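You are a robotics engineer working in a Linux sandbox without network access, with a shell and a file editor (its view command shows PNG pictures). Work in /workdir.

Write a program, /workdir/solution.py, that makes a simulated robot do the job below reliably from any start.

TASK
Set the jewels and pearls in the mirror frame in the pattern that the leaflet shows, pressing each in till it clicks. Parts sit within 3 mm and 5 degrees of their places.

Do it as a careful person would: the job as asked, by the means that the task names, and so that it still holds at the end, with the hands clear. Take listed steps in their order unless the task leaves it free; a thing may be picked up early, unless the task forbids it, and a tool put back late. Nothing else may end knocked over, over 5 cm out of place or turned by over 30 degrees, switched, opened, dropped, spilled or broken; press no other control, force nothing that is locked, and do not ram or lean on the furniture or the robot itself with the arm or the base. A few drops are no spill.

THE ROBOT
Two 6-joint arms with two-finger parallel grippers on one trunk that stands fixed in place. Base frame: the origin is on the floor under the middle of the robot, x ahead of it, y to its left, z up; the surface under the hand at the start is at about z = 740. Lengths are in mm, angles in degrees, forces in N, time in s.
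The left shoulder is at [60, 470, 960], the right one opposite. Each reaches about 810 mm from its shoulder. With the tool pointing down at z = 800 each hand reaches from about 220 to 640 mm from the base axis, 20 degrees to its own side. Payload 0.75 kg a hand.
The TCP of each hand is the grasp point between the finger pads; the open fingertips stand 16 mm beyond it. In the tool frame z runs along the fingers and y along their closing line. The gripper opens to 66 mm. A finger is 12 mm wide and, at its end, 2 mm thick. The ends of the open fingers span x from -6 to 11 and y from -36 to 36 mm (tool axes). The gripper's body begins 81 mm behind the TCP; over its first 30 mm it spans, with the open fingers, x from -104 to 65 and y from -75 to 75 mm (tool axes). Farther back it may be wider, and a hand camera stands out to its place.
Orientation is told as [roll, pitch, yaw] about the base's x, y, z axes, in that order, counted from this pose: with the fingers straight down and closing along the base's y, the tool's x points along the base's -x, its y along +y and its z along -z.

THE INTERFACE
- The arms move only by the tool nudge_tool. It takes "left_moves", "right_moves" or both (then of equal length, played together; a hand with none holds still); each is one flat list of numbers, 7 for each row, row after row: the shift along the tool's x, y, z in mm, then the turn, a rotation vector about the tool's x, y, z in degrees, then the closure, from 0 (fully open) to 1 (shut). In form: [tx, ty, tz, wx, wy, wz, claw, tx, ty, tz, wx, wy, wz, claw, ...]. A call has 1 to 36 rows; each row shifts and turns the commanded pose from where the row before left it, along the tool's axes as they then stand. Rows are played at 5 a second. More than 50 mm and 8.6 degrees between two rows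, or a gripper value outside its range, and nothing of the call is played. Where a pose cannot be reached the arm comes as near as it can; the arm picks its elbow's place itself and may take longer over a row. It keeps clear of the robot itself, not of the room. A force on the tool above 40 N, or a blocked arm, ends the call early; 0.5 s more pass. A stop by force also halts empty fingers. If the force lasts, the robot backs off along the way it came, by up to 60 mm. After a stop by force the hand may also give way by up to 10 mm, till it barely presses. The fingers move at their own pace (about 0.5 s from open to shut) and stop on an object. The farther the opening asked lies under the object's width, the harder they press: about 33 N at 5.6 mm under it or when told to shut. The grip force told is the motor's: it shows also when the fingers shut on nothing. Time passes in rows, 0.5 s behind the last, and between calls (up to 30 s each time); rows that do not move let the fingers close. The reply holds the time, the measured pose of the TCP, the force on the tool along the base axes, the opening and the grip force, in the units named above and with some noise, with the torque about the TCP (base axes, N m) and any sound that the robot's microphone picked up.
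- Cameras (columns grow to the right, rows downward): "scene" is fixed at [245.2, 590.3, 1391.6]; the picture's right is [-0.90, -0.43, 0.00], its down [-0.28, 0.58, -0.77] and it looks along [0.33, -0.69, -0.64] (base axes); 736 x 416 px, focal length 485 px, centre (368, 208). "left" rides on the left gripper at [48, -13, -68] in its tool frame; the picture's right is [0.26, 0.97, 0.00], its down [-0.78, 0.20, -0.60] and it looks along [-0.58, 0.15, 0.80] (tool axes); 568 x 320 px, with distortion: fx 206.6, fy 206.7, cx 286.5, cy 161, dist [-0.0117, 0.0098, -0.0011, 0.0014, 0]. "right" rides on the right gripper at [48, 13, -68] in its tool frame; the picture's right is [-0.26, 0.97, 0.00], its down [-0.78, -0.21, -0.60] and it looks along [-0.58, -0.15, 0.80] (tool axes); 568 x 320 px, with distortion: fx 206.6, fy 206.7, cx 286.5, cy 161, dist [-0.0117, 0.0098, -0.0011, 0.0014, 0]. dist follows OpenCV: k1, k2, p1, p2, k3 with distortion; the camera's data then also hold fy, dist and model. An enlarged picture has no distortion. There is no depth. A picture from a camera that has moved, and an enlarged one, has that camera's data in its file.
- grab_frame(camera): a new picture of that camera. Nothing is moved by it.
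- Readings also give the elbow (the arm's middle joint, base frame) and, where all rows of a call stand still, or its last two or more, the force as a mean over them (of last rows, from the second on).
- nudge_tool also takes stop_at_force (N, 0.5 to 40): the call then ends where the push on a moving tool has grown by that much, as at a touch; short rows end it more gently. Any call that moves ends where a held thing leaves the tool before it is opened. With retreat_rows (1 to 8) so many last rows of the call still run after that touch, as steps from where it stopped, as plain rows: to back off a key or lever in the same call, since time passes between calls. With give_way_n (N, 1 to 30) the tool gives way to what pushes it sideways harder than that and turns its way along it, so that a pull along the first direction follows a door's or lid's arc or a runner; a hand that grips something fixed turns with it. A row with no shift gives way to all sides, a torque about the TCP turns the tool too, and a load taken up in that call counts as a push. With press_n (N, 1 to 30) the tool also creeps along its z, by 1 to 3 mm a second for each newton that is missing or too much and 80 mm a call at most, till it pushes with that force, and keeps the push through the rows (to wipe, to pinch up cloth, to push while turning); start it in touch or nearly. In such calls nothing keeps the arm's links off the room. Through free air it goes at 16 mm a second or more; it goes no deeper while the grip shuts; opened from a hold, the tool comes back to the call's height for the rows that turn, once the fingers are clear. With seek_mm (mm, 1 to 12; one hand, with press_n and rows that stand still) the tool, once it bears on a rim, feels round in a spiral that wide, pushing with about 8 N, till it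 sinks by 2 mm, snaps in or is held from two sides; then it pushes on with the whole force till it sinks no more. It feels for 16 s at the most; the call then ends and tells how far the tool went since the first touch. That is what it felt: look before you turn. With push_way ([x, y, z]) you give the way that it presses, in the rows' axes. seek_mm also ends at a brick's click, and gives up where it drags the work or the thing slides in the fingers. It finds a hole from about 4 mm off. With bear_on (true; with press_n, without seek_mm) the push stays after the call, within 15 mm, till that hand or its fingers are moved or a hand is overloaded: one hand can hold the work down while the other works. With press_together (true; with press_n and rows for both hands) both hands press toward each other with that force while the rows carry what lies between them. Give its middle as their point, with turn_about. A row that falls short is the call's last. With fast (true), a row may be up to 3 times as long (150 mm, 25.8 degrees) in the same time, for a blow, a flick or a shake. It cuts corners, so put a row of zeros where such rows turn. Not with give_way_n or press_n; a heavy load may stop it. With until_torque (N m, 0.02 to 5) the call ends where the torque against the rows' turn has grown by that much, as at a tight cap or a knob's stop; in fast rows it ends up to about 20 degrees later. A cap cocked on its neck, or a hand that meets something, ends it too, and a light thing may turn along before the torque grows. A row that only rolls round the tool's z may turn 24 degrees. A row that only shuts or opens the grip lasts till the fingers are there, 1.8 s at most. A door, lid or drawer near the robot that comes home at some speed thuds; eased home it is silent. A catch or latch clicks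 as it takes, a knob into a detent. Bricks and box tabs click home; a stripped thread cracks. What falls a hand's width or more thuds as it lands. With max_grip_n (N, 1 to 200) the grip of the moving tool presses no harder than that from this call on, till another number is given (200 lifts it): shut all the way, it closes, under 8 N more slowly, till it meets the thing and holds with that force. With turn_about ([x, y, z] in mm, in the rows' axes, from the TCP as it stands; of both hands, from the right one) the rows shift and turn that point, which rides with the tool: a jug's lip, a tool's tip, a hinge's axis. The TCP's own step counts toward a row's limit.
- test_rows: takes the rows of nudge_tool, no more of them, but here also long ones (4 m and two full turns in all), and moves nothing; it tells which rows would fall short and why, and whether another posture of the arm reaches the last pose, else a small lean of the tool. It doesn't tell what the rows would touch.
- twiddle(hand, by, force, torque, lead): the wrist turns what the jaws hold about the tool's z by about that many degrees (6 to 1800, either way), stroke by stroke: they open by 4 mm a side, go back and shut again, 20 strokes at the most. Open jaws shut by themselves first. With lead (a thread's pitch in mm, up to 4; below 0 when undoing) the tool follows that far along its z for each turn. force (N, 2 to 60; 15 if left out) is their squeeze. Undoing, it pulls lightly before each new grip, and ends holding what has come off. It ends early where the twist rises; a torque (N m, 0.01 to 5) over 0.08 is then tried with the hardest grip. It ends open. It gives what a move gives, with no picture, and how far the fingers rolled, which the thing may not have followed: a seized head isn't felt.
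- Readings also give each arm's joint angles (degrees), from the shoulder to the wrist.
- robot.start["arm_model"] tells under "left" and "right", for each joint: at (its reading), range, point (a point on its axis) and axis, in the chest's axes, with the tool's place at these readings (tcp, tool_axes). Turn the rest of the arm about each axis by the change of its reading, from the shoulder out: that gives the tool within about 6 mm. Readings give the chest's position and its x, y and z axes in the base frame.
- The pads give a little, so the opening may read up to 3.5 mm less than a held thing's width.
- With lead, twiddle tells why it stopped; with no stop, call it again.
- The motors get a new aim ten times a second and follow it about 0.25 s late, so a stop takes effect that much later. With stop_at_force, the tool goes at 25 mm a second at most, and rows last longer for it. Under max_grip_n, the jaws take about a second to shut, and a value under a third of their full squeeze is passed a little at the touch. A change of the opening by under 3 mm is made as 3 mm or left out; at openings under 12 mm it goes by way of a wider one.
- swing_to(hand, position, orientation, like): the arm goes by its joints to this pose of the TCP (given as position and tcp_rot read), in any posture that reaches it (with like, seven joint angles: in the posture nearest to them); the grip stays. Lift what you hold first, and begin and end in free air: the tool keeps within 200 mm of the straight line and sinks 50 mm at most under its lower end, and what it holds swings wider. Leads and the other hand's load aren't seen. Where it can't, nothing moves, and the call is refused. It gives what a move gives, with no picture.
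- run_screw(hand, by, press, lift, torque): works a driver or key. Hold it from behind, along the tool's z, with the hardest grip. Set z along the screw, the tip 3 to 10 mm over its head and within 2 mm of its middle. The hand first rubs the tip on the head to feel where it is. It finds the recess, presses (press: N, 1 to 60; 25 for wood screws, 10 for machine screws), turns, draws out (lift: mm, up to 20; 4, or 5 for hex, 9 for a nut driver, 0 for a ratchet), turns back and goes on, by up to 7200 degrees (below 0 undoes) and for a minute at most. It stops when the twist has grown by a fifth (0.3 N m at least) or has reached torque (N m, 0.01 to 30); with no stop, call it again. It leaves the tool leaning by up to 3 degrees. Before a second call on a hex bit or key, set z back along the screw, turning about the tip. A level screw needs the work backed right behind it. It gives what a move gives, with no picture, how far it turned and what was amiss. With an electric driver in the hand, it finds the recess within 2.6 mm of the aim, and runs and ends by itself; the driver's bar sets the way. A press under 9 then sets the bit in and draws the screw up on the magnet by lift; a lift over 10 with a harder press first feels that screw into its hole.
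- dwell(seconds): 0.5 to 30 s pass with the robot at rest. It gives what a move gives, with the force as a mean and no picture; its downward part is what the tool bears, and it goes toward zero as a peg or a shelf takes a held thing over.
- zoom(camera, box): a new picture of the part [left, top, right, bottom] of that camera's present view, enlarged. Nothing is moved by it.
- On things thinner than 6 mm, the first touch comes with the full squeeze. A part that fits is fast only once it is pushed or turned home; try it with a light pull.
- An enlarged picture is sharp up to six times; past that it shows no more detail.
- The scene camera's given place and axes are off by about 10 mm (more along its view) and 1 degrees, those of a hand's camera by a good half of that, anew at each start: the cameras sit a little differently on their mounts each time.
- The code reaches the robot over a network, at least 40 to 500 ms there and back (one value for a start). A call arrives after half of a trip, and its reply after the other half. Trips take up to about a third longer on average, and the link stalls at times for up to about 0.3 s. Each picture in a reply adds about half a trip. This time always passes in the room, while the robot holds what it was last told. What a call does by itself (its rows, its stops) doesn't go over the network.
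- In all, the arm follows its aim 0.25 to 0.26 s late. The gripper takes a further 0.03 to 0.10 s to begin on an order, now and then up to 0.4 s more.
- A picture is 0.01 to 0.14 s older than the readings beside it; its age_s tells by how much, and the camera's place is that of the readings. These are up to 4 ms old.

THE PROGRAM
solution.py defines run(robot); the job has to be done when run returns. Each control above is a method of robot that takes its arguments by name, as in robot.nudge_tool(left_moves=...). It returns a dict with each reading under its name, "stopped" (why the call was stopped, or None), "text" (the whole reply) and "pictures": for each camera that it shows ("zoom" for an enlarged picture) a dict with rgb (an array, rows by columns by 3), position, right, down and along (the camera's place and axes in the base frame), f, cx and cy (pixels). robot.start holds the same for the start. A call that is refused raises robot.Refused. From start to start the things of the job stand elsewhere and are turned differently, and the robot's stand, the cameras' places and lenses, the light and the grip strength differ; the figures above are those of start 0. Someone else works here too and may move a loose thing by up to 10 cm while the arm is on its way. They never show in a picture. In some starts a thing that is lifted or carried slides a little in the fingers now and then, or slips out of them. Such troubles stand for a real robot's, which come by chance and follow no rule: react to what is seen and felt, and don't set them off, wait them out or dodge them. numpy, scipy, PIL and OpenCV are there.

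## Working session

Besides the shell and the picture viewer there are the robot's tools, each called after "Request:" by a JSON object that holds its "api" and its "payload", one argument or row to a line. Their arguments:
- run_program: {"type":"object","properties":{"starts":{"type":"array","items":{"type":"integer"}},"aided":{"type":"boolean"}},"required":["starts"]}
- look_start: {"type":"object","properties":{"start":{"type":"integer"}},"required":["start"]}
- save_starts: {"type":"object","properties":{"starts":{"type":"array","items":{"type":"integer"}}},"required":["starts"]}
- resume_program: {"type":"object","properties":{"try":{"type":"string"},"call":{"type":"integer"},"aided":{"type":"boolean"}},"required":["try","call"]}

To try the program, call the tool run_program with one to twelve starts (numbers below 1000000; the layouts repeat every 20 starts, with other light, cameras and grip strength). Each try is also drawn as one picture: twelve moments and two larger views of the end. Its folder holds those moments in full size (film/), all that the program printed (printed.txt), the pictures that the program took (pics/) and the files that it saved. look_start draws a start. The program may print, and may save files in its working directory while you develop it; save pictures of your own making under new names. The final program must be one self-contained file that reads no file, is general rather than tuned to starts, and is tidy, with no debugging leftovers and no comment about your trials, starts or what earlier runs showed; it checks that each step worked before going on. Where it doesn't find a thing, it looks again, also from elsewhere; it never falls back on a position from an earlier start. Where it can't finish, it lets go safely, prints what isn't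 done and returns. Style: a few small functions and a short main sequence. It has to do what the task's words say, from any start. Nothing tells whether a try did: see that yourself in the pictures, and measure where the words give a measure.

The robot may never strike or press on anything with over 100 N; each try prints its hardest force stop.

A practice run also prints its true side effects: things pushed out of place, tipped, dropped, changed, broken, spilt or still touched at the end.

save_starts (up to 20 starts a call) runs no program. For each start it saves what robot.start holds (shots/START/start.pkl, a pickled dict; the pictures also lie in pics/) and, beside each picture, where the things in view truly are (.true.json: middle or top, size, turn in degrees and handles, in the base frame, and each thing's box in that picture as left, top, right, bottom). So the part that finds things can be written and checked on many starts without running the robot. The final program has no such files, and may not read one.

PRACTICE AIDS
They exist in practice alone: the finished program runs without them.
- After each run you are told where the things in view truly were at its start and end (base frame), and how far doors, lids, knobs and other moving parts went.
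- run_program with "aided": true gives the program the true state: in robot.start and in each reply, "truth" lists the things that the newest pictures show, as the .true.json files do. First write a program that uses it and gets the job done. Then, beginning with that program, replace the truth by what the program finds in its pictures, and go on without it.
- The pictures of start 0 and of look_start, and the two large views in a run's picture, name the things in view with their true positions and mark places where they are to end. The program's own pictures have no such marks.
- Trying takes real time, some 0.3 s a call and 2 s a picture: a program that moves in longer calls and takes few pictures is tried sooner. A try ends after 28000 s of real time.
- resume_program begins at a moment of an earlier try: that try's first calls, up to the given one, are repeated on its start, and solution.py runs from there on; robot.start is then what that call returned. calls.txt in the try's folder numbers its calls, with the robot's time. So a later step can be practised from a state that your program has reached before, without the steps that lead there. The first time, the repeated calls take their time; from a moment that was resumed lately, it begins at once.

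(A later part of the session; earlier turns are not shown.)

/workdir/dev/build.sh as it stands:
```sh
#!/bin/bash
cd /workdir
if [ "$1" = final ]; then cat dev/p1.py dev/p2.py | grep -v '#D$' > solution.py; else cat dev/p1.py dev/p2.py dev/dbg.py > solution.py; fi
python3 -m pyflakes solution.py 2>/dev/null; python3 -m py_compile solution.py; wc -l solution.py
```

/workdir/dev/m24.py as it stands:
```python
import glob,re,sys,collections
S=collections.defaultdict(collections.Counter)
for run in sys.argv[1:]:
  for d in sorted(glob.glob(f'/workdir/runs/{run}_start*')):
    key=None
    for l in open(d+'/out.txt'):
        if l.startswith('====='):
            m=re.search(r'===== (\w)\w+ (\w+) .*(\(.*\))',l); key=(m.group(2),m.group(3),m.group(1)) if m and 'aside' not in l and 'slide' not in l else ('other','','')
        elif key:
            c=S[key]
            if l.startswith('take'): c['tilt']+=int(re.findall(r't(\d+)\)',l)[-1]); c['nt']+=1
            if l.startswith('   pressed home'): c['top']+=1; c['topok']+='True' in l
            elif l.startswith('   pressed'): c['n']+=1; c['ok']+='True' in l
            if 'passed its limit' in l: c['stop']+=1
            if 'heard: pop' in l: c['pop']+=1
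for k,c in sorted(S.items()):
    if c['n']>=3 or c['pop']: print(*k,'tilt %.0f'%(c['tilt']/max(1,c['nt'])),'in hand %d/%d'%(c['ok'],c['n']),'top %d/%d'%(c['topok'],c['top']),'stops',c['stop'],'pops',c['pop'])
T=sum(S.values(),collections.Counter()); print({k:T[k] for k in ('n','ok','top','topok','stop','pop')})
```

Request:
{"api": "run_program", "payload": {
  "starts": [193,194,195,196,197,198,199,200,201,202,203,204]
}}

```text
start 193: the program ran to its end; ended at 872 s after 657 calls; force stops 0; side effects: none; picture: runs/027_start193/film.png
truly, at the start (base frame, mm): square purple jewel middle [485.0, 215.0, 758.0], turned -90.0 degrees; dome pearl middle [615.0, -235.0, 759.0], turned -90.0 degrees; round pink jewel middle [485.0, 275.0, 758.0], turned -90.0 degrees; dome pearl middle [615.0, 275.0, 759.0], turned -90.0 degrees; square purple jewel middle [550.0, 155.0, 758.0], turned -90.0 degrees; round blue jewel middle [550.0, -175.0, 758.0], turned -90.0 degrees; round blue jewel middle [485.0, 155.0, 758.0], turned -90.0 degrees; dome pearl middle [550.0, 275.0, 759.0], turned -90.0 degrees; dome pearl middle [550.0, 215.0, 759.0], turned -90.0 degrees; round pink jewel middle [550.0, -295.0, 758.0], turned -90.0 degrees; round pink jewel middle [485.0, -295.0, 758.0], turned -90.0 degrees; square purple jewel middle [615.0, -295.0, 758.0], turned -90.0 degrees; round blue jewel middle [550.0, -235.0, 758.0], turned -90.0 degrees; dome pearl middle [615.0, 155.0, 759.0], turned -90.0 degrees; round blue jewel middle [485.0, -235.0, 758.0], turned -90.0 degrees; square purple jewel middle [615.0, 215.0, 758.0], turned -90.0 degrees
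truly, at the end (base frame, mm): square purple jewel middle [465.0, 55.0, 769.0], turned -171.0 degrees; dome pearl middle [641.0, -41.0, 770.0], turned -69.0 degrees; round pink jewel middle [505.0, 61.0, 769.0], turned -108.0 degrees; dome pearl middle [630.0, 38.0, 770.0], turned -107.0 degrees; square purple jewel middle [488.0, -104.0, 769.0], turned -172.0 degrees; round blue jewel middle [607.0, -86.0, 769.0], turned -78.0 degrees; round blue jewel middle [584.0, 72.0, 769.0], turned -89.0 degrees; dome pearl middle [545.0, 66.0, 770.0], turned -107.0 degrees; dome pearl middle [477.0, -24.0, 770.0], turned -113.0 degrees; round pink jewel middle [635.0, -1.0, 769.0], turned -93.0 degrees; round pink jewel middle [528.0, -98.0, 769.0], turned -63.0 degrees; square purple jewel middle [647.0, -81.0, 769.0], turned -82.0 degrees; round blue jewel middle [471.0, 15.0, 769.0], turned -65.0 degrees; dome pearl middle [568.0, -92.0, 770.0], turned -94.0 degrees; round blue jewel middle [483.0, -64.0, 769.0], turned -75.0 degrees; square purple jewel middle [624.0, 78.0, 769.0], turned -82.0 degrees
Every jewel has clicked in its place.

start 194: the program ran to its end; ended at 978 s after 662 calls; force stops 0; side effects: none; picture: runs/027_start194/film.png
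truly, at the start (base frame, mm): square purple jewel middle [485.0, 215.0, 758.0], turned -90.0 degrees; dome pearl middle [615.0, -235.0, 759.0], turned -90.0 degrees; round pink jewel middle [485.0, 275.0, 758.0], turned -90.0 degrees; dome pearl middle [615.0, 275.0, 759.0], turned -90.0 degrees; square purple jewel middle [550.0, 155.0, 758.0], turned -90.0 degrees; round blue jewel middle [550.0, -175.0, 758.0], turned -90.0 degrees; round blue jewel middle [485.0, 155.0, 758.0], turned -90.0 degrees; dome pearl middle [550.0, 275.0, 759.0], turned -90.0 degrees; dome pearl middle [550.0, 215.0, 759.0], turned -90.0 degrees; round pink jewel middle [550.0, -295.0, 758.0], turned -90.0 degrees; round pink jewel middle [485.0, -295.0, 758.0], turned -90.0 degrees; square purple jewel middle [615.0, -295.0, 758.0], turned -90.0 degrees; round blue jewel middle [550.0, -235.0, 758.0], turned -90.0 degrees; dome pearl middle [615.0, 155.0, 759.0], turned -90.0 degrees; round blue jewel middle [485.0, -235.0, 758.0], turned -90.0 degrees; square purple jewel middle [615.0, 215.0, 758.0], turned -90.0 degrees
truly, at the end (base frame, mm): square purple jewel middle [648.0, 69.0, 769.0], turned -93.0 degrees; dome pearl middle [642.0, -51.0, 770.0], turned -79.0 degrees; round pink jewel middle [528.0, 74.0, 769.0], turned -118.0 degrees; dome pearl middle [561.0, -87.0, 770.0], turned -101.0 degrees; square purple jewel middle [488.0, 76.0, 769.0], turned 177.0 degrees; round blue jewel middle [600.0, -89.0, 769.0], turned -88.0 degrees; round blue jewel middle [608.0, 71.0, 769.0], turned -100.0 degrees; dome pearl middle [484.0, -4.0, 770.0], turned -130.0 degrees; dome pearl middle [568.0, 73.0, 770.0], turned -112.0 degrees; round pink jewel middle [644.0, -11.0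, 769.0], turned -120.0 degrees; round pink jewel middle [521.0, -85.0, 769.0], turned -74.0 degrees; square purple jewel middle [640.0, -91.0, 769.0], turned -94.0 degrees; round blue jewel middle [486.0, 36.0, 769.0], turned -96.0 degrees; dome pearl middle [646.0, 29.0, 770.0], turned -108.0 degrees; round blue jewel middle [482.0, -44.0, 769.0], turned -75.0 degrees; square purple jewel middle [481.0, -84.0, 769.0], turned 178.0 degrees
Every jewel has clicked in its place.

start 195: the program ran to its end; ended at 956 s after 670 calls; force stops 0; side effects: none; picture: runs/027_start195/film.png
truly, at the start (base frame, mm): square purple jewel middle [485.0, 215.0, 758.0], turned -90.0 degrees; dome pearl middle [615.0, -235.0, 759.0], turned -90.0 degrees; round pink jewel middle [485.0, 275.0, 758.0], turned -90.0 degrees; dome pearl middle [615.0, 275.0, 759.0], turned -90.0 degrees; square purple jewel middle [550.0, 155.0, 758.0], turned -90.0 degrees; round blue jewel middle [550.0, -175.0, 758.0], turned -90.0 degrees; round blue jewel middle [485.0, 155.0, 758.0], turned -90.0 degrees; dome pearl middle [550.0, 275.0, 759.0], turned -90.0 degrees; dome pearl middle [550.0, 215.0, 759.0], turned -90.0 degrees; round pink jewel middle [550.0, -295.0, 758.0], turned -90.0 degrees; round pink jewel middle [485.0, -295.0, 758.0], turned -90.0 degrees; square purple jewel middle [615.0, -295.0, 758.0], turned -90.0 degrees; round blue jewel middle [550.0, -235.0, 758.0], turned -90.0 degrees; dome pearl middle [615.0, 155.0, 759.0], turned -90.0 degrees; round blue jewel middle [485.0, -235.0, 758.0], turned -90.0 degrees; square purple jewel middle [615.0, 215.0, 758.0], turned -90.0 degrees
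truly, at the end (base frame, mm): square purple jewel middle [472.0, 51.0, 769.0], turned -173.0 degrees; dome pearl middle [645.0, -50.0, 770.0], turned -80.0 degrees; round pink jewel middle [512.0, 56.0, 769.0], turned -109.0 degrees; dome pearl middle [636.0, 30.0, 770.0], turned -108.0 degrees; square purple jewel middle [490.0, -108.0, 769.0], turned -175.0 degrees; round blue jewel middle [610.0, -94.0, 769.0], turned -79.0 degrees; round blue jewel middle [591.0, 65.0, 769.0], turned -90.0 degrees; dome pearl middle [481.0, -29.0, 770.0], turned -120.0 degrees; dome pearl middle [551.0, 60.0, 770.0], turned -103.0 degrees; round pink jewel middle [640.0, -10.0, 769.0], turned -110.0 degrees; round pink jewel middle [530.0, -103.0, 769.0], turned -65.0 degrees; square purple jewel middle [649.0, -90.0, 769.0], turned -84.0 degrees; round blue jewel middle [477.0, 11.0, 769.0], turned -64.0 degrees; dome pearl middle [570.0, -99.0, 770.0], turned -96.0 degrees; round blue jewel middle [486.0, -68.0, 769.0], turned -76.0 degrees; square purple jewel middle [631.0, 69.0, 769.0], turned -83.0 degrees
Every jewel has clicked in its place.

start 196: the program ran to its end; ended at 1097 s after 764 calls; force stops 0; side effects: none; picture: runs/027_start196/film.png
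truly, at the start (base frame, mm): square purple jewel middle [485.0, 215.0, 758.0], turned -90.0 degrees; dome pearl middle [615.0, -235.0, 759.0], turned -90.0 degrees; round pink jewel middle [485.0, 275.0, 758.0], turned -90.0 degrees; dome pearl middle [615.0, 275.0, 759.0], turned -90.0 degrees; square purple jewel middle [550.0, 155.0, 758.0], turned -90.0 degrees; round blue jewel middle [550.0, -175.0, 758.0], turned -90.0 degrees; round blue jewel middle [485.0, 155.0, 758.0], turned -90.0 degrees; dome pearl middle [550.0, 275.0, 759.0], turned -90.0 degrees; dome pearl middle [550.0, 215.0, 759.0], turned -90.0 degrees; round pink jewel middle [550.0, -295.0, 758.0], turned -90.0 degrees; round pink jewel middle [485.0, -295.0, 758.0], turned -90.0 degrees; square purple jewel middle [615.0, -295.0, 758.0], turned -90.0 degrees; round blue jewel middle [550.0, -235.0, 758.0], turned -90.0 degrees; dome pearl middle [615.0, 155.0, 759.0], turned -90.0 degrees; round blue jewel middle [485.0, -235.0, 758.0], turned -90.0 degrees; square purple jewel middle [615.0, 215.0, 758.0], turned -90.0 degrees
truly, at the end (base frame, mm): square purple jewel middle [471.0, 43.0, 769.0], turned -174.0 degrees; dome pearl middle [643.0, -59.0, 770.0], turned -87.0 degrees; round pink jewel middle [510.0, 47.0, 769.0], turned -111.0 degrees; dome pearl middle [634.0, 20.0, 770.0], turned -110.0 degrees; square purple jewel middle [630.0, 60.0, 769.0], turned -83.0 degrees; round blue jewel middle [475.0, 3.0, 769.0], turned -57.0 degrees; round blue jewel middle [590.0, 56.0, 769.0], turned -91.0 degrees; dome pearl middle [479.0, -37.0, 770.0], turned -123.0 degrees; dome pearl middle [550.0, 51.0, 770.0], turned -105.0 degrees; round pink jewel middle [638.0, -19.0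, 769.0], turned -112.0 degrees; round pink jewel middle [528.0, -112.0, 769.0], turned -66.0 degrees; square purple jewel middle [647.0, -99.0, 769.0], turned -84.0 degrees; round blue jewel middle [484.0, -77.0, 769.0], turned -73.0 degrees; dome pearl middle [567.0, -108.0, 770.0], turned -81.0 degrees; round blue jewel middle [607.0, -103.0, 769.0], turned -77.0 degrees; square purple jewel middle [488.0, -116.0, 769.0], turned -174.0 degrees
Every jewel has clicked in its place.

start 197: the program ran to its end; ended at 959 s after 706 calls; force stops 0; side effects: none; picture: runs/027_start197/film.png
truly, at the start (base frame, mm): square purple jewel middle [485.0, 215.0, 758.0], turned -90.0 degrees; dome pearl middle [615.0, -235.0, 759.0], turned -90.0 degrees; round pink jewel middle [485.0, 275.0, 758.0], turned -90.0 degrees; dome pearl middle [615.0, 275.0, 759.0], turned -90.0 degrees; square purple jewel middle [550.0, 155.0, 758.0], turned -90.0 degrees; round blue jewel middle [550.0, -175.0, 758.0], turned -90.0 degrees; round blue jewel middle [485.0, 155.0, 758.0], turned -90.0 degrees; dome pearl middle [550.0, 275.0, 759.0], turned -90.0 degrees; dome pearl middle [550.0, 215.0, 759.0], turned -90.0 degrees; round pink jewel middle [550.0, -295.0, 758.0], turned -90.0 degrees; round pink jewel middle [485.0, -295.0, 758.0], turned -90.0 degrees; square purple jewel middle [615.0, -295.0, 758.0], turned -90.0 degrees; round blue jewel middle [550.0, -235.0, 758.0], turned -90.0 degrees; dome pearl middle [615.0, 155.0, 759.0], turned -90.0 degrees; round blue jewel middle [485.0, -235.0, 758.0], turned -90.0 degrees; square purple jewel middle [615.0, 215.0, 758.0], turned -90.0 degrees
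truly, at the end (base frame, mm): square purple jewel middle [468.0, 45.0, 769.0], turned -172.0 degrees; dome pearl middle [641.0, -55.0, 770.0], turned -89.0 degrees; round pink jewel middle [508.0, 50.0, 769.0], turned -110.0 degrees; dome pearl middle [632.0, 25.0, 770.0], turned -110.0 degrees; square purple jewel middle [487.0, -114.0, 769.0], turned -175.0 degrees; round blue jewel middle [606.0, -99.0, 769.0], turned -80.0 degrees; round blue jewel middle [587.0, 60.0, 769.0], turned -90.0 degrees; dome pearl middle [478.0, -34.0, 770.0], turned -122.0 degrees; dome pearl middle [548.0, 55.0, 770.0], turned -105.0 degrees; round pink jewel middle [637.0, -15.0, 769.0], turned -112.0 degrees; round pink jewel middle [527.0, -109.0, 769.0], turned -66.0 degrees; square purple jewel middle [646.0, -95.0, 769.0], turned -84.0 degrees; round blue jewel middle [473.0, 5.0, 769.0], turned -66.0 degrees; dome pearl middle [567.0, -104.0, 770.0], turned -80.0 degrees; round blue jewel middle [482.0, -74.0, 769.0], turned -58.0 degrees; square purple jewel middle [627.0, 64.0, 769.0], turned -83.0 degrees
Every jewel has clicked in its place.

start 198: the program ran to its end; ended at 958 s after 791 calls; force stops 0; side effects: none; picture: runs/027_start198/film.png
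truly, at the start (base frame, mm): square purple jewel middle [485.0, 215.0, 758.0], turned -90.0 degrees; dome pearl middle [615.0, -235.0, 759.0], turned -90.0 degrees; round pink jewel middle [485.0, 275.0, 758.0], turned -90.0 degrees; dome pearl middle [615.0, 275.0, 759.0], turned -90.0 degrees; square purple jewel middle [550.0, 155.0, 758.0], turned -90.0 degrees; round blue jewel middle [550.0, -175.0, 758.0], turned -90.0 degrees; round blue jewel middle [485.0, 155.0, 758.0], turned -90.0 degrees; dome pearl middle [550.0, 275.0, 759.0], turned -90.0 degrees; dome pearl middle [550.0, 215.0, 759.0], turned -90.0 degrees; round pink jewel middle [550.0, -295.0, 758.0], turned -90.0 degrees; round pink jewel middle [485.0, -295.0, 758.0], turned -90.0 degrees; square purple jewel middle [615.0, -295.0, 758.0], turned -90.0 degrees; round blue jewel middle [550.0, -235.0, 758.0], turned -90.0 degrees; dome pearl middle [615.0, 155.0, 759.0], turned -90.0 degrees; round blue jewel middle [485.0, -235.0, 758.0], turned -90.0 degrees; square purple jewel middle [615.0, 215.0, 758.0], turned -90.0 degrees
truly, at the end (base frame, mm): square purple jewel middle [476.0, 68.0, 769.0], turned -178.0 degrees; dome pearl middle [639.0, -49.0, 770.0], turned -72.0 degrees; round pink jewel middle [516.0, 69.0, 769.0], turned -111.0 degrees; dome pearl middle [559.0, -91.0, 770.0], turned -92.0 degrees; square purple jewel middle [636.0, 71.0, 769.0], turned -89.0 degrees; round blue jewel middle [599.0, -90.0, 769.0], turned -82.0 degrees; round blue jewel middle [596.0, 70.0, 769.0], turned -93.0 degrees; dome pearl middle [478.0, -12.0, 770.0], turned -127.0 degrees; dome pearl middle [556.0, 69.0, 770.0], turned -105.0 degrees; round pink jewel middle [638.0, -9.0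, 769.0], turned -113.0 degrees; round pink jewel middle [519.0, -91.0, 769.0], turned -67.0 degrees; square purple jewel middle [639.0, -89.0, 769.0], turned -90.0 degrees; round blue jewel middle [477.0, 28.0, 769.0], turned -65.0 degrees; dome pearl middle [637.0, 31.0, 770.0], turned -116.0 degrees; round blue jewel middle [479.0, -52.0, 769.0], turned -74.0 degrees; square purple jewel middle [479.0, -92.0, 769.0], turned -179.0 degrees
Every jewel has clicked in its place.

start 199: the program ran to its end; ended at 1335 s after 743 calls; force stops 0; side effects: none; picture: runs/027_start199/film.png
truly, at the start (base frame, mm): square purple jewel middle [485.0, 215.0, 758.0], turned -90.0 degrees; dome pearl middle [615.0, -235.0, 759.0], turned -90.0 degrees; round pink jewel middle [485.0, 275.0, 758.0], turned -90.0 degrees; dome pearl middle [615.0, 275.0, 759.0], turned -90.0 degrees; square purple jewel middle [550.0, 155.0, 758.0], turned -90.0 degrees; round blue jewel middle [550.0, -175.0, 758.0], turned -90.0 degrees; round blue jewel middle [485.0, 155.0, 758.0], turned -90.0 degrees; dome pearl middle [550.0, 275.0, 759.0], turned -90.0 degrees; dome pearl middle [550.0, 215.0, 759.0], turned -90.0 degrees; round pink jewel middle [550.0, -295.0, 758.0], turned -90.0 degrees; round pink jewel middle [485.0, -295.0, 758.0], turned -90.0 degrees; square purple jewel middle [615.0, -295.0, 758.0], turned -90.0 degrees; round blue jewel middle [550.0, -235.0, 758.0], turned -90.0 degrees; dome pearl middle [615.0, 155.0, 759.0], turned -90.0 degrees; round blue jewel middle [485.0, -235.0, 758.0], turned -90.0 degrees; square purple jewel middle [615.0, 215.0, 758.0], turned -90.0 degrees
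truly, at the end (base frame, mm): square purple jewel middle [461.0, 61.0, 769.0], turned -176.0 degrees; dome pearl middle [627.0, -51.0, 770.0], turned -75.0 degrees; round pink jewel middle [501.0, 63.0, 769.0], turned -109.0 degrees; dome pearl middle [623.0, 29.0, 770.0], turned -111.0 degrees; square purple jewel middle [469.0, -99.0, 769.0], turned -177.0 degrees; round blue jewel middle [467.0, -59.0, 769.0], turned -75.0 degrees; round blue jewel middle [581.0, 67.0, 769.0], turned -90.0 degrees; dome pearl middle [465.0, -19.0, 770.0], turned -124.0 degrees; dome pearl middle [541.0, 65.0, 770.0], turned -105.0 degrees; round pink jewel middle [625.0, -11.0, 769.0], turned -110.0 degrees; round pink jewel middle [509.0, -97.0, 769.0], turned -64.0 degrees; square purple jewel middle [629.0, -91.0, 769.0], turned -88.0 degrees; round blue jewel middle [589.0, -93.0, 769.0], turned -73.0 degrees; dome pearl middle [549.0, -95.0, 770.0], turned -81.0 degrees; round blue jewel middle [463.0, 21.0, 769.0], turned -68.0 degrees; square purple jewel middle [621.0, 69.0, 769.0], turned -87.0 degrees
Every jewel has clicked in its place.

start 200: the program ran to its end; ended at 1098 s after 725 calls; force stops 0; side effects: none; picture: runs/027_start200/film.png
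truly, at the start (base frame, mm): square purple jewel middle [485.0, 215.0, 758.0], turned -90.0 degrees; dome pearl middle [615.0, -235.0, 759.0], turned -90.0 degrees; round pink jewel middle [485.0, 275.0, 758.0], turned -90.0 degrees; dome pearl middle [615.0, 275.0, 759.0], turned -90.0 degrees; square purple jewel middle [550.0, 155.0, 758.0], turned -90.0 degrees; round blue jewel middle [550.0, -175.0, 758.0], turned -90.0 degrees; round blue jewel middle [485.0, 155.0, 758.0], turned -90.0 degrees; dome pearl middle [550.0, 275.0, 759.0], turned -90.0 degrees; dome pearl middle [550.0, 215.0, 759.0], turned -90.0 degrees; round pink jewel middle [550.0, -295.0, 758.0], turned -90.0 degrees; round pink jewel middle [485.0, -295.0, 758.0], turned -90.0 degrees; square purple jewel middle [615.0, -295.0, 758.0], turned -90.0 degrees; round blue jewel middle [550.0, -235.0, 758.0], turned -90.0 degrees; dome pearl middle [615.0, 155.0, 759.0], turned -90.0 degrees; round blue jewel middle [485.0, -235.0, 758.0], turned -90.0 degrees; square purple jewel middle [615.0, 215.0, 758.0], turned -90.0 degrees
truly, at the end (base frame, mm): square purple jewel middle [455.0, 42.0, 769.0], turned -170.0 degrees; dome pearl middle [630.0, -54.0, 770.0], turned -68.0 degrees; round pink jewel middle [494.0, 48.0, 769.0], turned -109.0 degrees; dome pearl middle [619.0, 25.0, 770.0], turned -109.0 degrees; square purple jewel middle [613.0, 65.0, 769.0], turned -82.0 degrees; round blue jewel middle [596.0, -99.0, 769.0], turned -78.0 degrees; round blue jewel middle [573.0, 59.0, 769.0], turned -90.0 degrees; dome pearl middle [534.0, 54.0, 770.0], turned -110.0 degrees; dome pearl middle [466.0, -37.0, 770.0], turned -115.0 degrees; round pink jewel middle [624.0, -14.0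, 769.0], turned -94.0 degrees; round pink jewel middle [517.0, -110.0, 769.0], turned -64.0 degrees; square purple jewel middle [636.0, -93.0, 769.0], turned -83.0 degrees; round blue jewel middle [472.0, -76.0, 769.0], turned -72.0 degrees; dome pearl middle [557.0, -105.0, 770.0], turned -80.0 degrees; round blue jewel middle [460.0, 3.0, 769.0], turned -69.0 degrees; square purple jewel middle [477.0, -116.0, 769.0], turned -173.0 degrees
Every jewel has clicked in its place.

start 201: the program ran to its end; ended at 896 s after 665 calls; force stops 0; side effects: none; picture: runs/027_start201/film.png
truly, at the start (base frame, mm): square purple jewel middle [485.0, 215.0, 758.0], turned -90.0 degrees; dome pearl middle [615.0, -235.0, 759.0], turned -90.0 degrees; round pink jewel middle [485.0, 275.0, 758.0], turned -90.0 degrees; dome pearl middle [615.0, 275.0, 759.0], turned -90.0 degrees; square purple jewel middle [550.0, 155.0, 758.0], turned -90.0 degrees; round blue jewel middle [550.0, -175.0, 758.0], turned -90.0 degrees; round blue jewel middle [485.0, 155.0, 758.0], turned -90.0 degrees; dome pearl middle [550.0, 275.0, 759.0], turned -90.0 degrees; dome pearl middle [550.0, 215.0, 759.0], turned -90.0 degrees; round pink jewel middle [550.0, -295.0, 758.0], turned -90.0 degrees; round pink jewel middle [485.0, -295.0, 758.0], turned -90.0 degrees; square purple jewel middle [615.0, -295.0, 758.0], turned -90.0 degrees; round blue jewel middle [550.0, -235.0, 758.0], turned -90.0 degrees; dome pearl middle [615.0, 155.0, 759.0], turned -90.0 degrees; round blue jewel middle [485.0, -235.0, 758.0], turned -90.0 degrees; square purple jewel middle [615.0, 215.0, 758.0], turned -90.0 degrees
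truly, at the end (base frame, mm): square purple jewel middle [468.0, 64.0, 769.0], turned -174.0 degrees; dome pearl middle [638.0, -41.0, 770.0], turned -86.0 degrees; round pink jewel middle [508.0, 68.0, 769.0], turned -108.0 degrees; dome pearl middle [631.0, 39.0, 770.0], turned -127.0 degrees; square purple jewel middle [627.0, 78.0, 769.0], turned -84.0 degrees; round blue jewel middle [602.0, -84.0, 769.0], turned -79.0 degrees; round blue jewel middle [587.0, 75.0, 769.0], turned -90.0 degrees; dome pearl middle [475.0, -16.0, 770.0], turned -120.0 degrees; dome pearl middle [548.0, 71.0, 770.0], turned -102.0 degrees; round pink jewel middle [635.0, -1.0, 769.0], turned -101.0 degrees; round pink jewel middle [522.0, -92.0, 769.0], turned -66.0 degrees; square purple jewel middle [642.0, -81.0, 769.0], turned -86.0 degrees; round blue jewel middle [472.0, 24.0, 769.0], turned -50.0 degrees; dome pearl middle [562.0, -88.0, 770.0], turned -79.0 degrees; round blue jewel middle [479.0, -56.0, 769.0], turned -74.0 degrees; square purple jewel middle [482.0, -95.0, 769.0], turned -177.0 degrees
Every jewel has clicked in its place.

start 202: the program ran to its end; ended at 1020 s after 781 calls; force stops 0; side effects: none; picture: runs/027_start202/film.png
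truly, at the start (base frame, mm): square purple jewel middle [485.0, 215.0, 758.0], turned -90.0 degrees; dome pearl middle [615.0, -235.0, 759.0], turned -90.0 degrees; round pink jewel middle [485.0, 275.0, 758.0], turned -90.0 degrees; dome pearl middle [615.0, 275.0, 759.0], turned -90.0 degrees; square purple jewel middle [550.0, 155.0, 758.0], turned -90.0 degrees; round blue jewel middle [550.0, -175.0, 758.0], turned -90.0 degrees; round blue jewel middle [485.0, 155.0, 758.0], turned -90.0 degrees; dome pearl middle [550.0, 275.0, 759.0], turned -90.0 degrees; dome pearl middle [550.0, 215.0, 759.0], turned -90.0 degrees; round pink jewel middle [550.0, -295.0, 758.0], turned -90.0 degrees; round pink jewel middle [485.0, -295.0, 758.0], turned -90.0 degrees; square purple jewel middle [615.0, -295.0, 758.0], turned -90.0 degrees; round blue jewel middle [550.0, -235.0, 758.0], turned -90.0 degrees; dome pearl middle [615.0, 155.0, 759.0], turned -90.0 degrees; round blue jewel middle [485.0, -235.0, 758.0], turned -90.0 degrees; square purple jewel middle [615.0, 215.0, 758.0], turned -90.0 degrees
truly, at the end (base frame, mm): square purple jewel middle [485.0, 66.0, 769.0], turned 180.0 degrees; dome pearl middle [645.0, -55.0, 770.0], turned -74.0 degrees; round pink jewel middle [525.0, 66.0, 769.0], turned -113.0 degrees; dome pearl middle [645.0, 25.0, 770.0], turned -114.0 degrees; square purple jewel middle [645.0, 65.0, 769.0], turned -91.0 degrees; round blue jewel middle [605.0, -95.0, 769.0], turned -85.0 degrees; round blue jewel middle [605.0, 65.0, 769.0], turned -96.0 degrees; dome pearl middle [565.0, 65.0, 770.0], turned -114.0 degrees; dome pearl middle [485.0, -14.0, 770.0], turned -119.0 degrees; round pink jewel middle [645.0, -15.0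, 769.0], turned -116.0 degrees; round pink jewel middle [525.0, -94.0, 769.0], turned -67.0 degrees; square purple jewel middle [645.0, -95.0, 769.0], turned -90.0 degrees; round blue jewel middle [485.0, 26.0, 769.0], turned -66.0 degrees; dome pearl middle [565.0, -95.0, 770.0], turned -126.0 degrees; round blue jewel middle [485.0, -54.0, 769.0], turned -75.0 degrees; square purple jewel middle [485.0, -94.0, 769.0], turned 178.0 degrees
Every jewel has clicked in its place.

start 203: the program ran to its end; ended at 922 s after 655 calls; force stops 0; side effects: none; picture: runs/027_start203/film.png
truly, at the start (base frame, mm): square purple jewel middle [485.0, 215.0, 758.0], turned -90.0 degrees; dome pearl middle [615.0, -235.0, 759.0], turned -90.0 degrees; round pink jewel middle [485.0, 275.0, 758.0], turned -90.0 degrees; dome pearl middle [615.0, 275.0, 759.0], turned -90.0 degrees; square purple jewel middle [550.0, 155.0, 758.0], turned -90.0 degrees; round blue jewel middle [550.0, -175.0, 758.0], turned -90.0 degrees; round blue jewel middle [485.0, 155.0, 758.0], turned -90.0 degrees; dome pearl middle [550.0, 275.0, 759.0], turned -90.0 degrees; dome pearl middle [550.0, 215.0, 759.0], turned -90.0 degrees; round pink jewel middle [550.0, -295.0, 758.0], turned -90.0 degrees; square purple jewel middle [615.0, -295.0, 758.0], turned -90.0 degrees; round blue jewel middle [550.0, -235.0, 758.0], turned -90.0 degrees; dome pearl middle [615.0, 155.0, 759.0], turned -90.0 degrees; round blue jewel middle [485.0, -235.0, 758.0], turned -90.0 degrees; square purple jewel middle [615.0, 215.0, 758.0], turned -90.0 degrees; mirror frame middle [571.0, -10.0, 756.0], turned -90.0 degrees
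truly, at the end (base frame, mm): square purple jewel middle [454.0, 38.0, 769.0], turned -171.0 degrees; dome pearl middle [630.0, -56.0, 770.0], turned -54.0 degrees; round pink jewel middle [493.0, 45.0, 769.0], turned -110.0 degrees; dome pearl middle [618.0, 24.0, 770.0], turned -108.0 degrees; square purple jewel middle [612.0, 63.0, 769.0], turned -170.0 degrees; round blue jewel middle [597.0, -101.0, 769.0], turned -78.0 degrees; round blue jewel middle [572.0, 57.0, 769.0], turned -91.0 degrees; dome pearl middle [533.0, 51.0, 770.0], turned -109.0 degrees; dome pearl middle [466.0, -41.0, 770.0], turned -114.0 degrees; round pink jewel middle [624.0, -16.0, 769.0], turned -110.0 degrees; round pink jewel middle [518.0, -113.0, 769.0], turned -64.0 degrees; square purple jewel middle [637.0, -95.0, 769.0], turned -81.0 degrees; round blue jewel middle [472.0, -80.0, 769.0], turned -72.0 degrees; dome pearl middle [558.0, -107.0, 770.0], turned -80.0 degrees; round blue jewel middle [460.0, -1.0, 769.0], turned -69.0 degrees; square purple jewel middle [478.0, -120.0, 769.0], turned -173.0 degrees
Every jewel has clicked in its place.

start 204: the program ran to its end; ended at 867 s after 685 calls; force stops 0; side effects: none; picture: runs/027_start204/film.png
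truly, at the start (base frame, mm): square purple jewel middle [485.0, 215.0, 758.0], turned -90.0 degrees; dome pearl middle [615.0, -235.0, 759.0], turned -90.0 degrees; round pink jewel middle [485.0, 275.0, 758.0], turned -90.0 degrees; dome pearl middle [615.0, 275.0, 759.0], turned -90.0 degrees; square purple jewel middle [550.0, 155.0, 758.0], turned -90.0 degrees; round blue jewel middle [550.0, -175.0, 758.0], turned -90.0 degrees; round blue jewel middle [485.0, 155.0, 758.0], turned -90.0 degrees; dome pearl middle [550.0, 275.0, 759.0], turned -90.0 degrees; dome pearl middle [550.0, 215.0, 759.0], turned -90.0 degrees; round pink jewel middle [550.0, -295.0, 758.0], turned -90.0 degrees; round pink jewel middle [485.0, -295.0, 758.0], turned -90.0 degrees; square purple jewel middle [615.0, -295.0, 758.0], turned -90.0 degrees; round blue jewel middle [550.0, -235.0, 758.0], turned -90.0 degrees; dome pearl middle [615.0, 155.0, 759.0], turned -90.0 degrees; round blue jewel middle [485.0, -235.0, 758.0], turned -90.0 degrees; square purple jewel middle [615.0, 215.0, 758.0], turned -90.0 degrees
truly, at the end (base frame, mm): square purple jewel middle [463.0, 50.0, 769.0], turned -176.0 degrees; dome pearl middle [630.0, -60.0, 770.0], turned -71.0 degrees; round pink jewel middle [503.0, 52.0, 769.0], turned -113.0 degrees; dome pearl middle [625.0, 20.0, 770.0], turned -124.0 degrees; square purple jewel middle [473.0, -110.0, 769.0], turned -175.0 degrees; round blue jewel middle [470.0, -70.0, 769.0], turned -77.0 degrees; round blue jewel middle [582.0, 57.0, 769.0], turned -91.0 degrees; dome pearl middle [542.0, 55.0, 770.0], turned -104.0 degrees; dome pearl middle [468.0, -30.0, 770.0], turned -115.0 degrees; round pink jewel middle [627.0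, -20.0, 769.0], turned -111.0 degrees; round pink jewel middle [513.0, -108.0, 769.0], turned -66.0 degrees; square purple jewel middle [632.0, -100.0, 769.0], turned -88.0 degrees; round blue jewel middle [593.0, -102.0, 769.0], turned -74.0 degrees; dome pearl middle [553.0, -105.0, 770.0], turned -80.0 degrees; round blue jewel middle [465.0, 10.0, 769.0], turned -69.0 degrees; square purple jewel middle [622.0, 60.0, 769.0], turned -87.0 degrees
Every jewel has clicked in its place.
```

```bash
cd /workdir; python3 dev/m24.py 026 027 2>&1 | tail -30; for d in runs/026_* runs/027_*; do echo "$d LOST $(grep -c '^LOST' $d/out.txt) aside $(grep -c '===== aside' $d/out.txt) home $(grep -c 'pressed home' $d/out.txt) pop $(grep -c -i 'pop' $d/out.txt) thud $(grep -c -i -E 'thud|left the tool' $d/out.txt) slides $(grep -c '   hook' $d/out.txt)"; done; grep -l -i -E 'thud|left the tool' runs/*/out.txt
```

```text
blue (-2, -1) r tilt 2 in hand 14/14 top 0/0 stops 0 pops 0
blue (-2, 1) r tilt 17 in hand 14/14 top 0/0 stops 0 pops 0
blue (1, -2) r tilt 11 in hand 14/14 top 0/0 stops 0 pops 0
blue (1, 2) l tilt 7 in hand 14/14 top 0/0 stops 0 pops 0
pearl (-2, 0) l tilt 2 in hand 14/14 top 0/0 stops 0 pops 0
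pearl (0, -2) l tilt 34 in hand 14/14 top 0/0 stops 0 pops 0
pearl (0, 2) l tilt 1 in hand 14/14 top 0/0 stops 0 pops 0
pearl (2, -1) r tilt 27 in hand 14/14 top 0/0 stops 0 pops 0
pearl (2, 1) l tilt 22 in hand 14/14 top 0/0 stops 0 pops 0
pink (-1, -2) r tilt 0 in hand 14/14 top 0/0 stops 0 pops 0
pink (-1, 2) l tilt 0 in hand 14/14 top 0/0 stops 0 pops 0
pink (2, 0) r tilt 34 in hand 13/14 top 1/1 stops 0 pops 0
purple (-2, -2) l tilt 25 in hand 12/14 top 1/1 stops 0 pops 1
purple (-2, 2) l tilt 0 in hand 14/14 top 0/0 stops 0 pops 0
purple (2, -2) r tilt 26 in hand 14/14 top 0/0 stops 0 pops 0
purple (2, 2) l tilt 20 in hand 13/14 top 0/0 stops 0 pops 0
{'n': 224, 'ok': 220, 'top': 2, 'topok': 2, 'stop': 0, 'pop': 1}
runs/026_start184 LOST 0 aside 0 home 0 pop 0 thud 0 slides 4
runs/026_start187 LOST 0 aside 0 home 0 pop 0 thud 0 slides 4
runs/027_start193 LOST 1 aside 0 home 0 pop 0 thud 0 slides 2
runs/027_start194 LOST 0 aside 0 home 0 pop 0 thud 0 slides 3
runs/027_start195 LOST 1 aside 0 home 0 pop 0 thud 0 slides 2
runs/027_start196 LOST 0 aside 0 home 0 pop 0 thud 0 slides 3
runs/027_start197 LOST 0 aside 0 home 0 pop 0 thud 0 slides 3
runs/027_start198 LOST 1 aside 0 home 1 pop 0 thud 0 slides 4
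runs/027_start199 LOST 0 aside 0 home 0 pop 1 thud 0 slides 2
runs/027_start200 LOST 0 aside 0 home 0 pop 0 thud 0 slides 4
runs/027_start201 LOST 0 aside 0 home 1 pop 0 thud 0 slides 2
runs/027_start202 LOST 2 aside 1 home 0 pop 0 thud 0 slides 3
runs/027_start203 LOST 0 aside 0 home 0 pop 0 thud 0 slides 3
runs/027_start204 LOST 1 aside 0 home 0 pop 0 thud 0 slides 4
runs/014_start0/out.txt
runs/018_start131/out.txt
```

```bash
cd /workdir; for s in 193 195 198 202 204; do echo "== $s"; grep -v '^\.' runs/027_start$s/out.txt | grep -B7 -A2 -E '^LOST|===== aside' | cut -c1-210 | head -40; done; echo; grep -i -n 'pop' runs/027_start199/out.txt | cut -c1-300; grep -i -E 'thud|left the tool' runs/018_start131/out.txt | cut -c1-400
```

```text
== 193
   touched [ 1.8  1.  -2.4]
   sunk [ 1.8  1.  -2.5] 
   pressed True 
RESULT (2, -1) True 
===== right pearl [ 531.3 -103. ] (0, -2)
   spot 8 [('bl', 552, -184)] d086
   jewel [ 533.7 -104.3  751.7] [ 2.4 -1.3  0.7 -0.  -0.  -1.7] 0.17 in hand [  1.1 -10.8  56.9] d087 
LOST  d088
RESULT (0, -2) False 
===== left pearl [629.5 137.1] (0, -2)
== 195
   frame [-0.6  0.2 -0.3 -0.   0.2 -0.2] glare 0.05 0.58 d152
===== slide [-3.8 10.7  0. ] [561.6 -23.5 762.4   6.4]
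===== right blue [ 549.1 -237.8] (-2, 1)
   spot 2 [('bl', 549, -240)] d153
   jewel [ 549.9 -239.4  748.7] [ 0.9  0.2  0.3  0.1 -0.1 -6.1] 0.69 in hand [ 6.1 -4.2 88.3] d154 
take blue 24.77 (12 az25 t16) (12 az49 t16)
   jewel [ 549.9 -239.4  748.7] [-0. -0. -0.  0.  0. -0.] 0.00 in hand [16.6 -0.8 34.8] d155 
LOST  d156
RESULT (-2, 1) False 
   spot 2 [('bl', 488, -237), ('bl', 623, -270)] d157
== 198
   touched [ 1.  -0.8 -1.9]
   sunk [ 1.2 -0.9 -2.1] 
   pressed True 
RESULT (2, 1) True 
===== left pearl [553.8 271.1] (-2, 0)
   spot 10 [('pe', 551, 213), ('pe', 553, 295)] d082
   jewel [551.7 298.3 749.1] [-1.4  2.9 -0.4  0.1  0.  -1. ] 0.16 in hand [21.3 16.9 77. ] d083 
LOST  d084
RESULT (-2, 0) False 
   spot 10 [('pe', 554, 213), ('pe', 559, 334), ('pe', 614, -234), ('pi', 483, -293), ('pi', 490, 270), ('pi', 547, -293), ('bl', 483, -233), ('bl', 488, 153), ('bl', 548, -233), ('bl', 548, -174)] d085
== 202
   pressed True 
RESULT (2, -1) True 
===== left pearl [619.6 154.4] (0, -2)
   spot 11 [('pe', 614, 152)] d067
   jewel [612.8 153.3 748. ] [-0.9  1.4  2.5 -0.1  0.1 -0.3] 0.46 in hand [ 31.8 -17.5  90.1] d068 
take pearl 79.79 (38 az-60 t34) (42 az-52 t34)
   jewel [613.3 154.1 748.1] [ 0.5  0.8  0.1  0.  -0.  -0. ] 0.13 in hand [17.9 -2.  32. ] d069 
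LOST  d070
RESULT (0, -2) False 
   spot 11 [('pe', 551, 275), ('pe', 552, 213), ('pe', 618, 276), ('pe', 654, 91), ('pi', 487, -315), ('pi', 488, 269), ('pi', 555, -315), ('bl', 482, 151), ('bl', 486, -251), ('bl', 554, -251), ('bl', 553, -18
--
   touched [ 0.6 -0.2 -1. ]
   sunk [ 0.9 -0.7 -1.3] 
   pressed True 
RESULT (0, 2) True 
===== right pearl [ 293.9 -482.2] (0, -2)
   spot 8 [] d107
   jewel [ 295.5 -481.9  746.1] [ 1.6  0.3  0.6 -0.   0.  -0.4] 0.10 in hand [-0.7 -8.  90.4] d108 
LOST  d109
RESULT (0, -2) False 
===== slide [-0.5  0.6  0. ] [489.5   1.4 759.5   3. ]
===== aside 93.86 pearl [654.8  90.4 745.5] [619.6 154.4 745.2]
   spot 8 [('pe', 646, 94)] d110
   jewel [644.2  94.2 746.9] [-1.5  0.1  1.4 -0.2  0.  -1.7] 0.47 in hand [ 29.5 -12.6  85.1] d111 
== 204
   touched [ 0.8 -1.4 -1.7]
   sunk [ 1.  -1.6 -1.9] 
   pressed True 
RESULT (-2, 0) True 
===== left pearl [551.1 272.9] (0, 2)
   spot 9 [('pe', 610, 225)] d086
   jewel [546.4 276.9 750.8] [-4.7  4.  -0.5  0.   0.  -0.1] 0.10 in hand [ 8.1  0.9 83.6] d087 
LOST  d088
RESULT (0, 2) False 
===== left pearl [609.8 225.4] (0, 2)

149:.push l 234 tip [413.4 -74.7 764.9] lag [ 4.3 -4.3 11.6 -0.8 -1.   0.2] F [-1.8  2.6  7.4] w 21.80 heard: pop
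.rise l 1275 tip [542.   58.  784.9] lag [ -3.8  -1.3 -17.2   1.3   1.2  -0.3] F [ 3.4 -3.3 -0.3] w 0.00 stopped in row 3 (left hand): the held thing left the tool; the commanded pose is now the measured one
```

```bash
cd /workdir; dev/build.sh final; cmp solution.py dev/solution_final_025.py && echo same
```

```text
1344 solution.py
same
```

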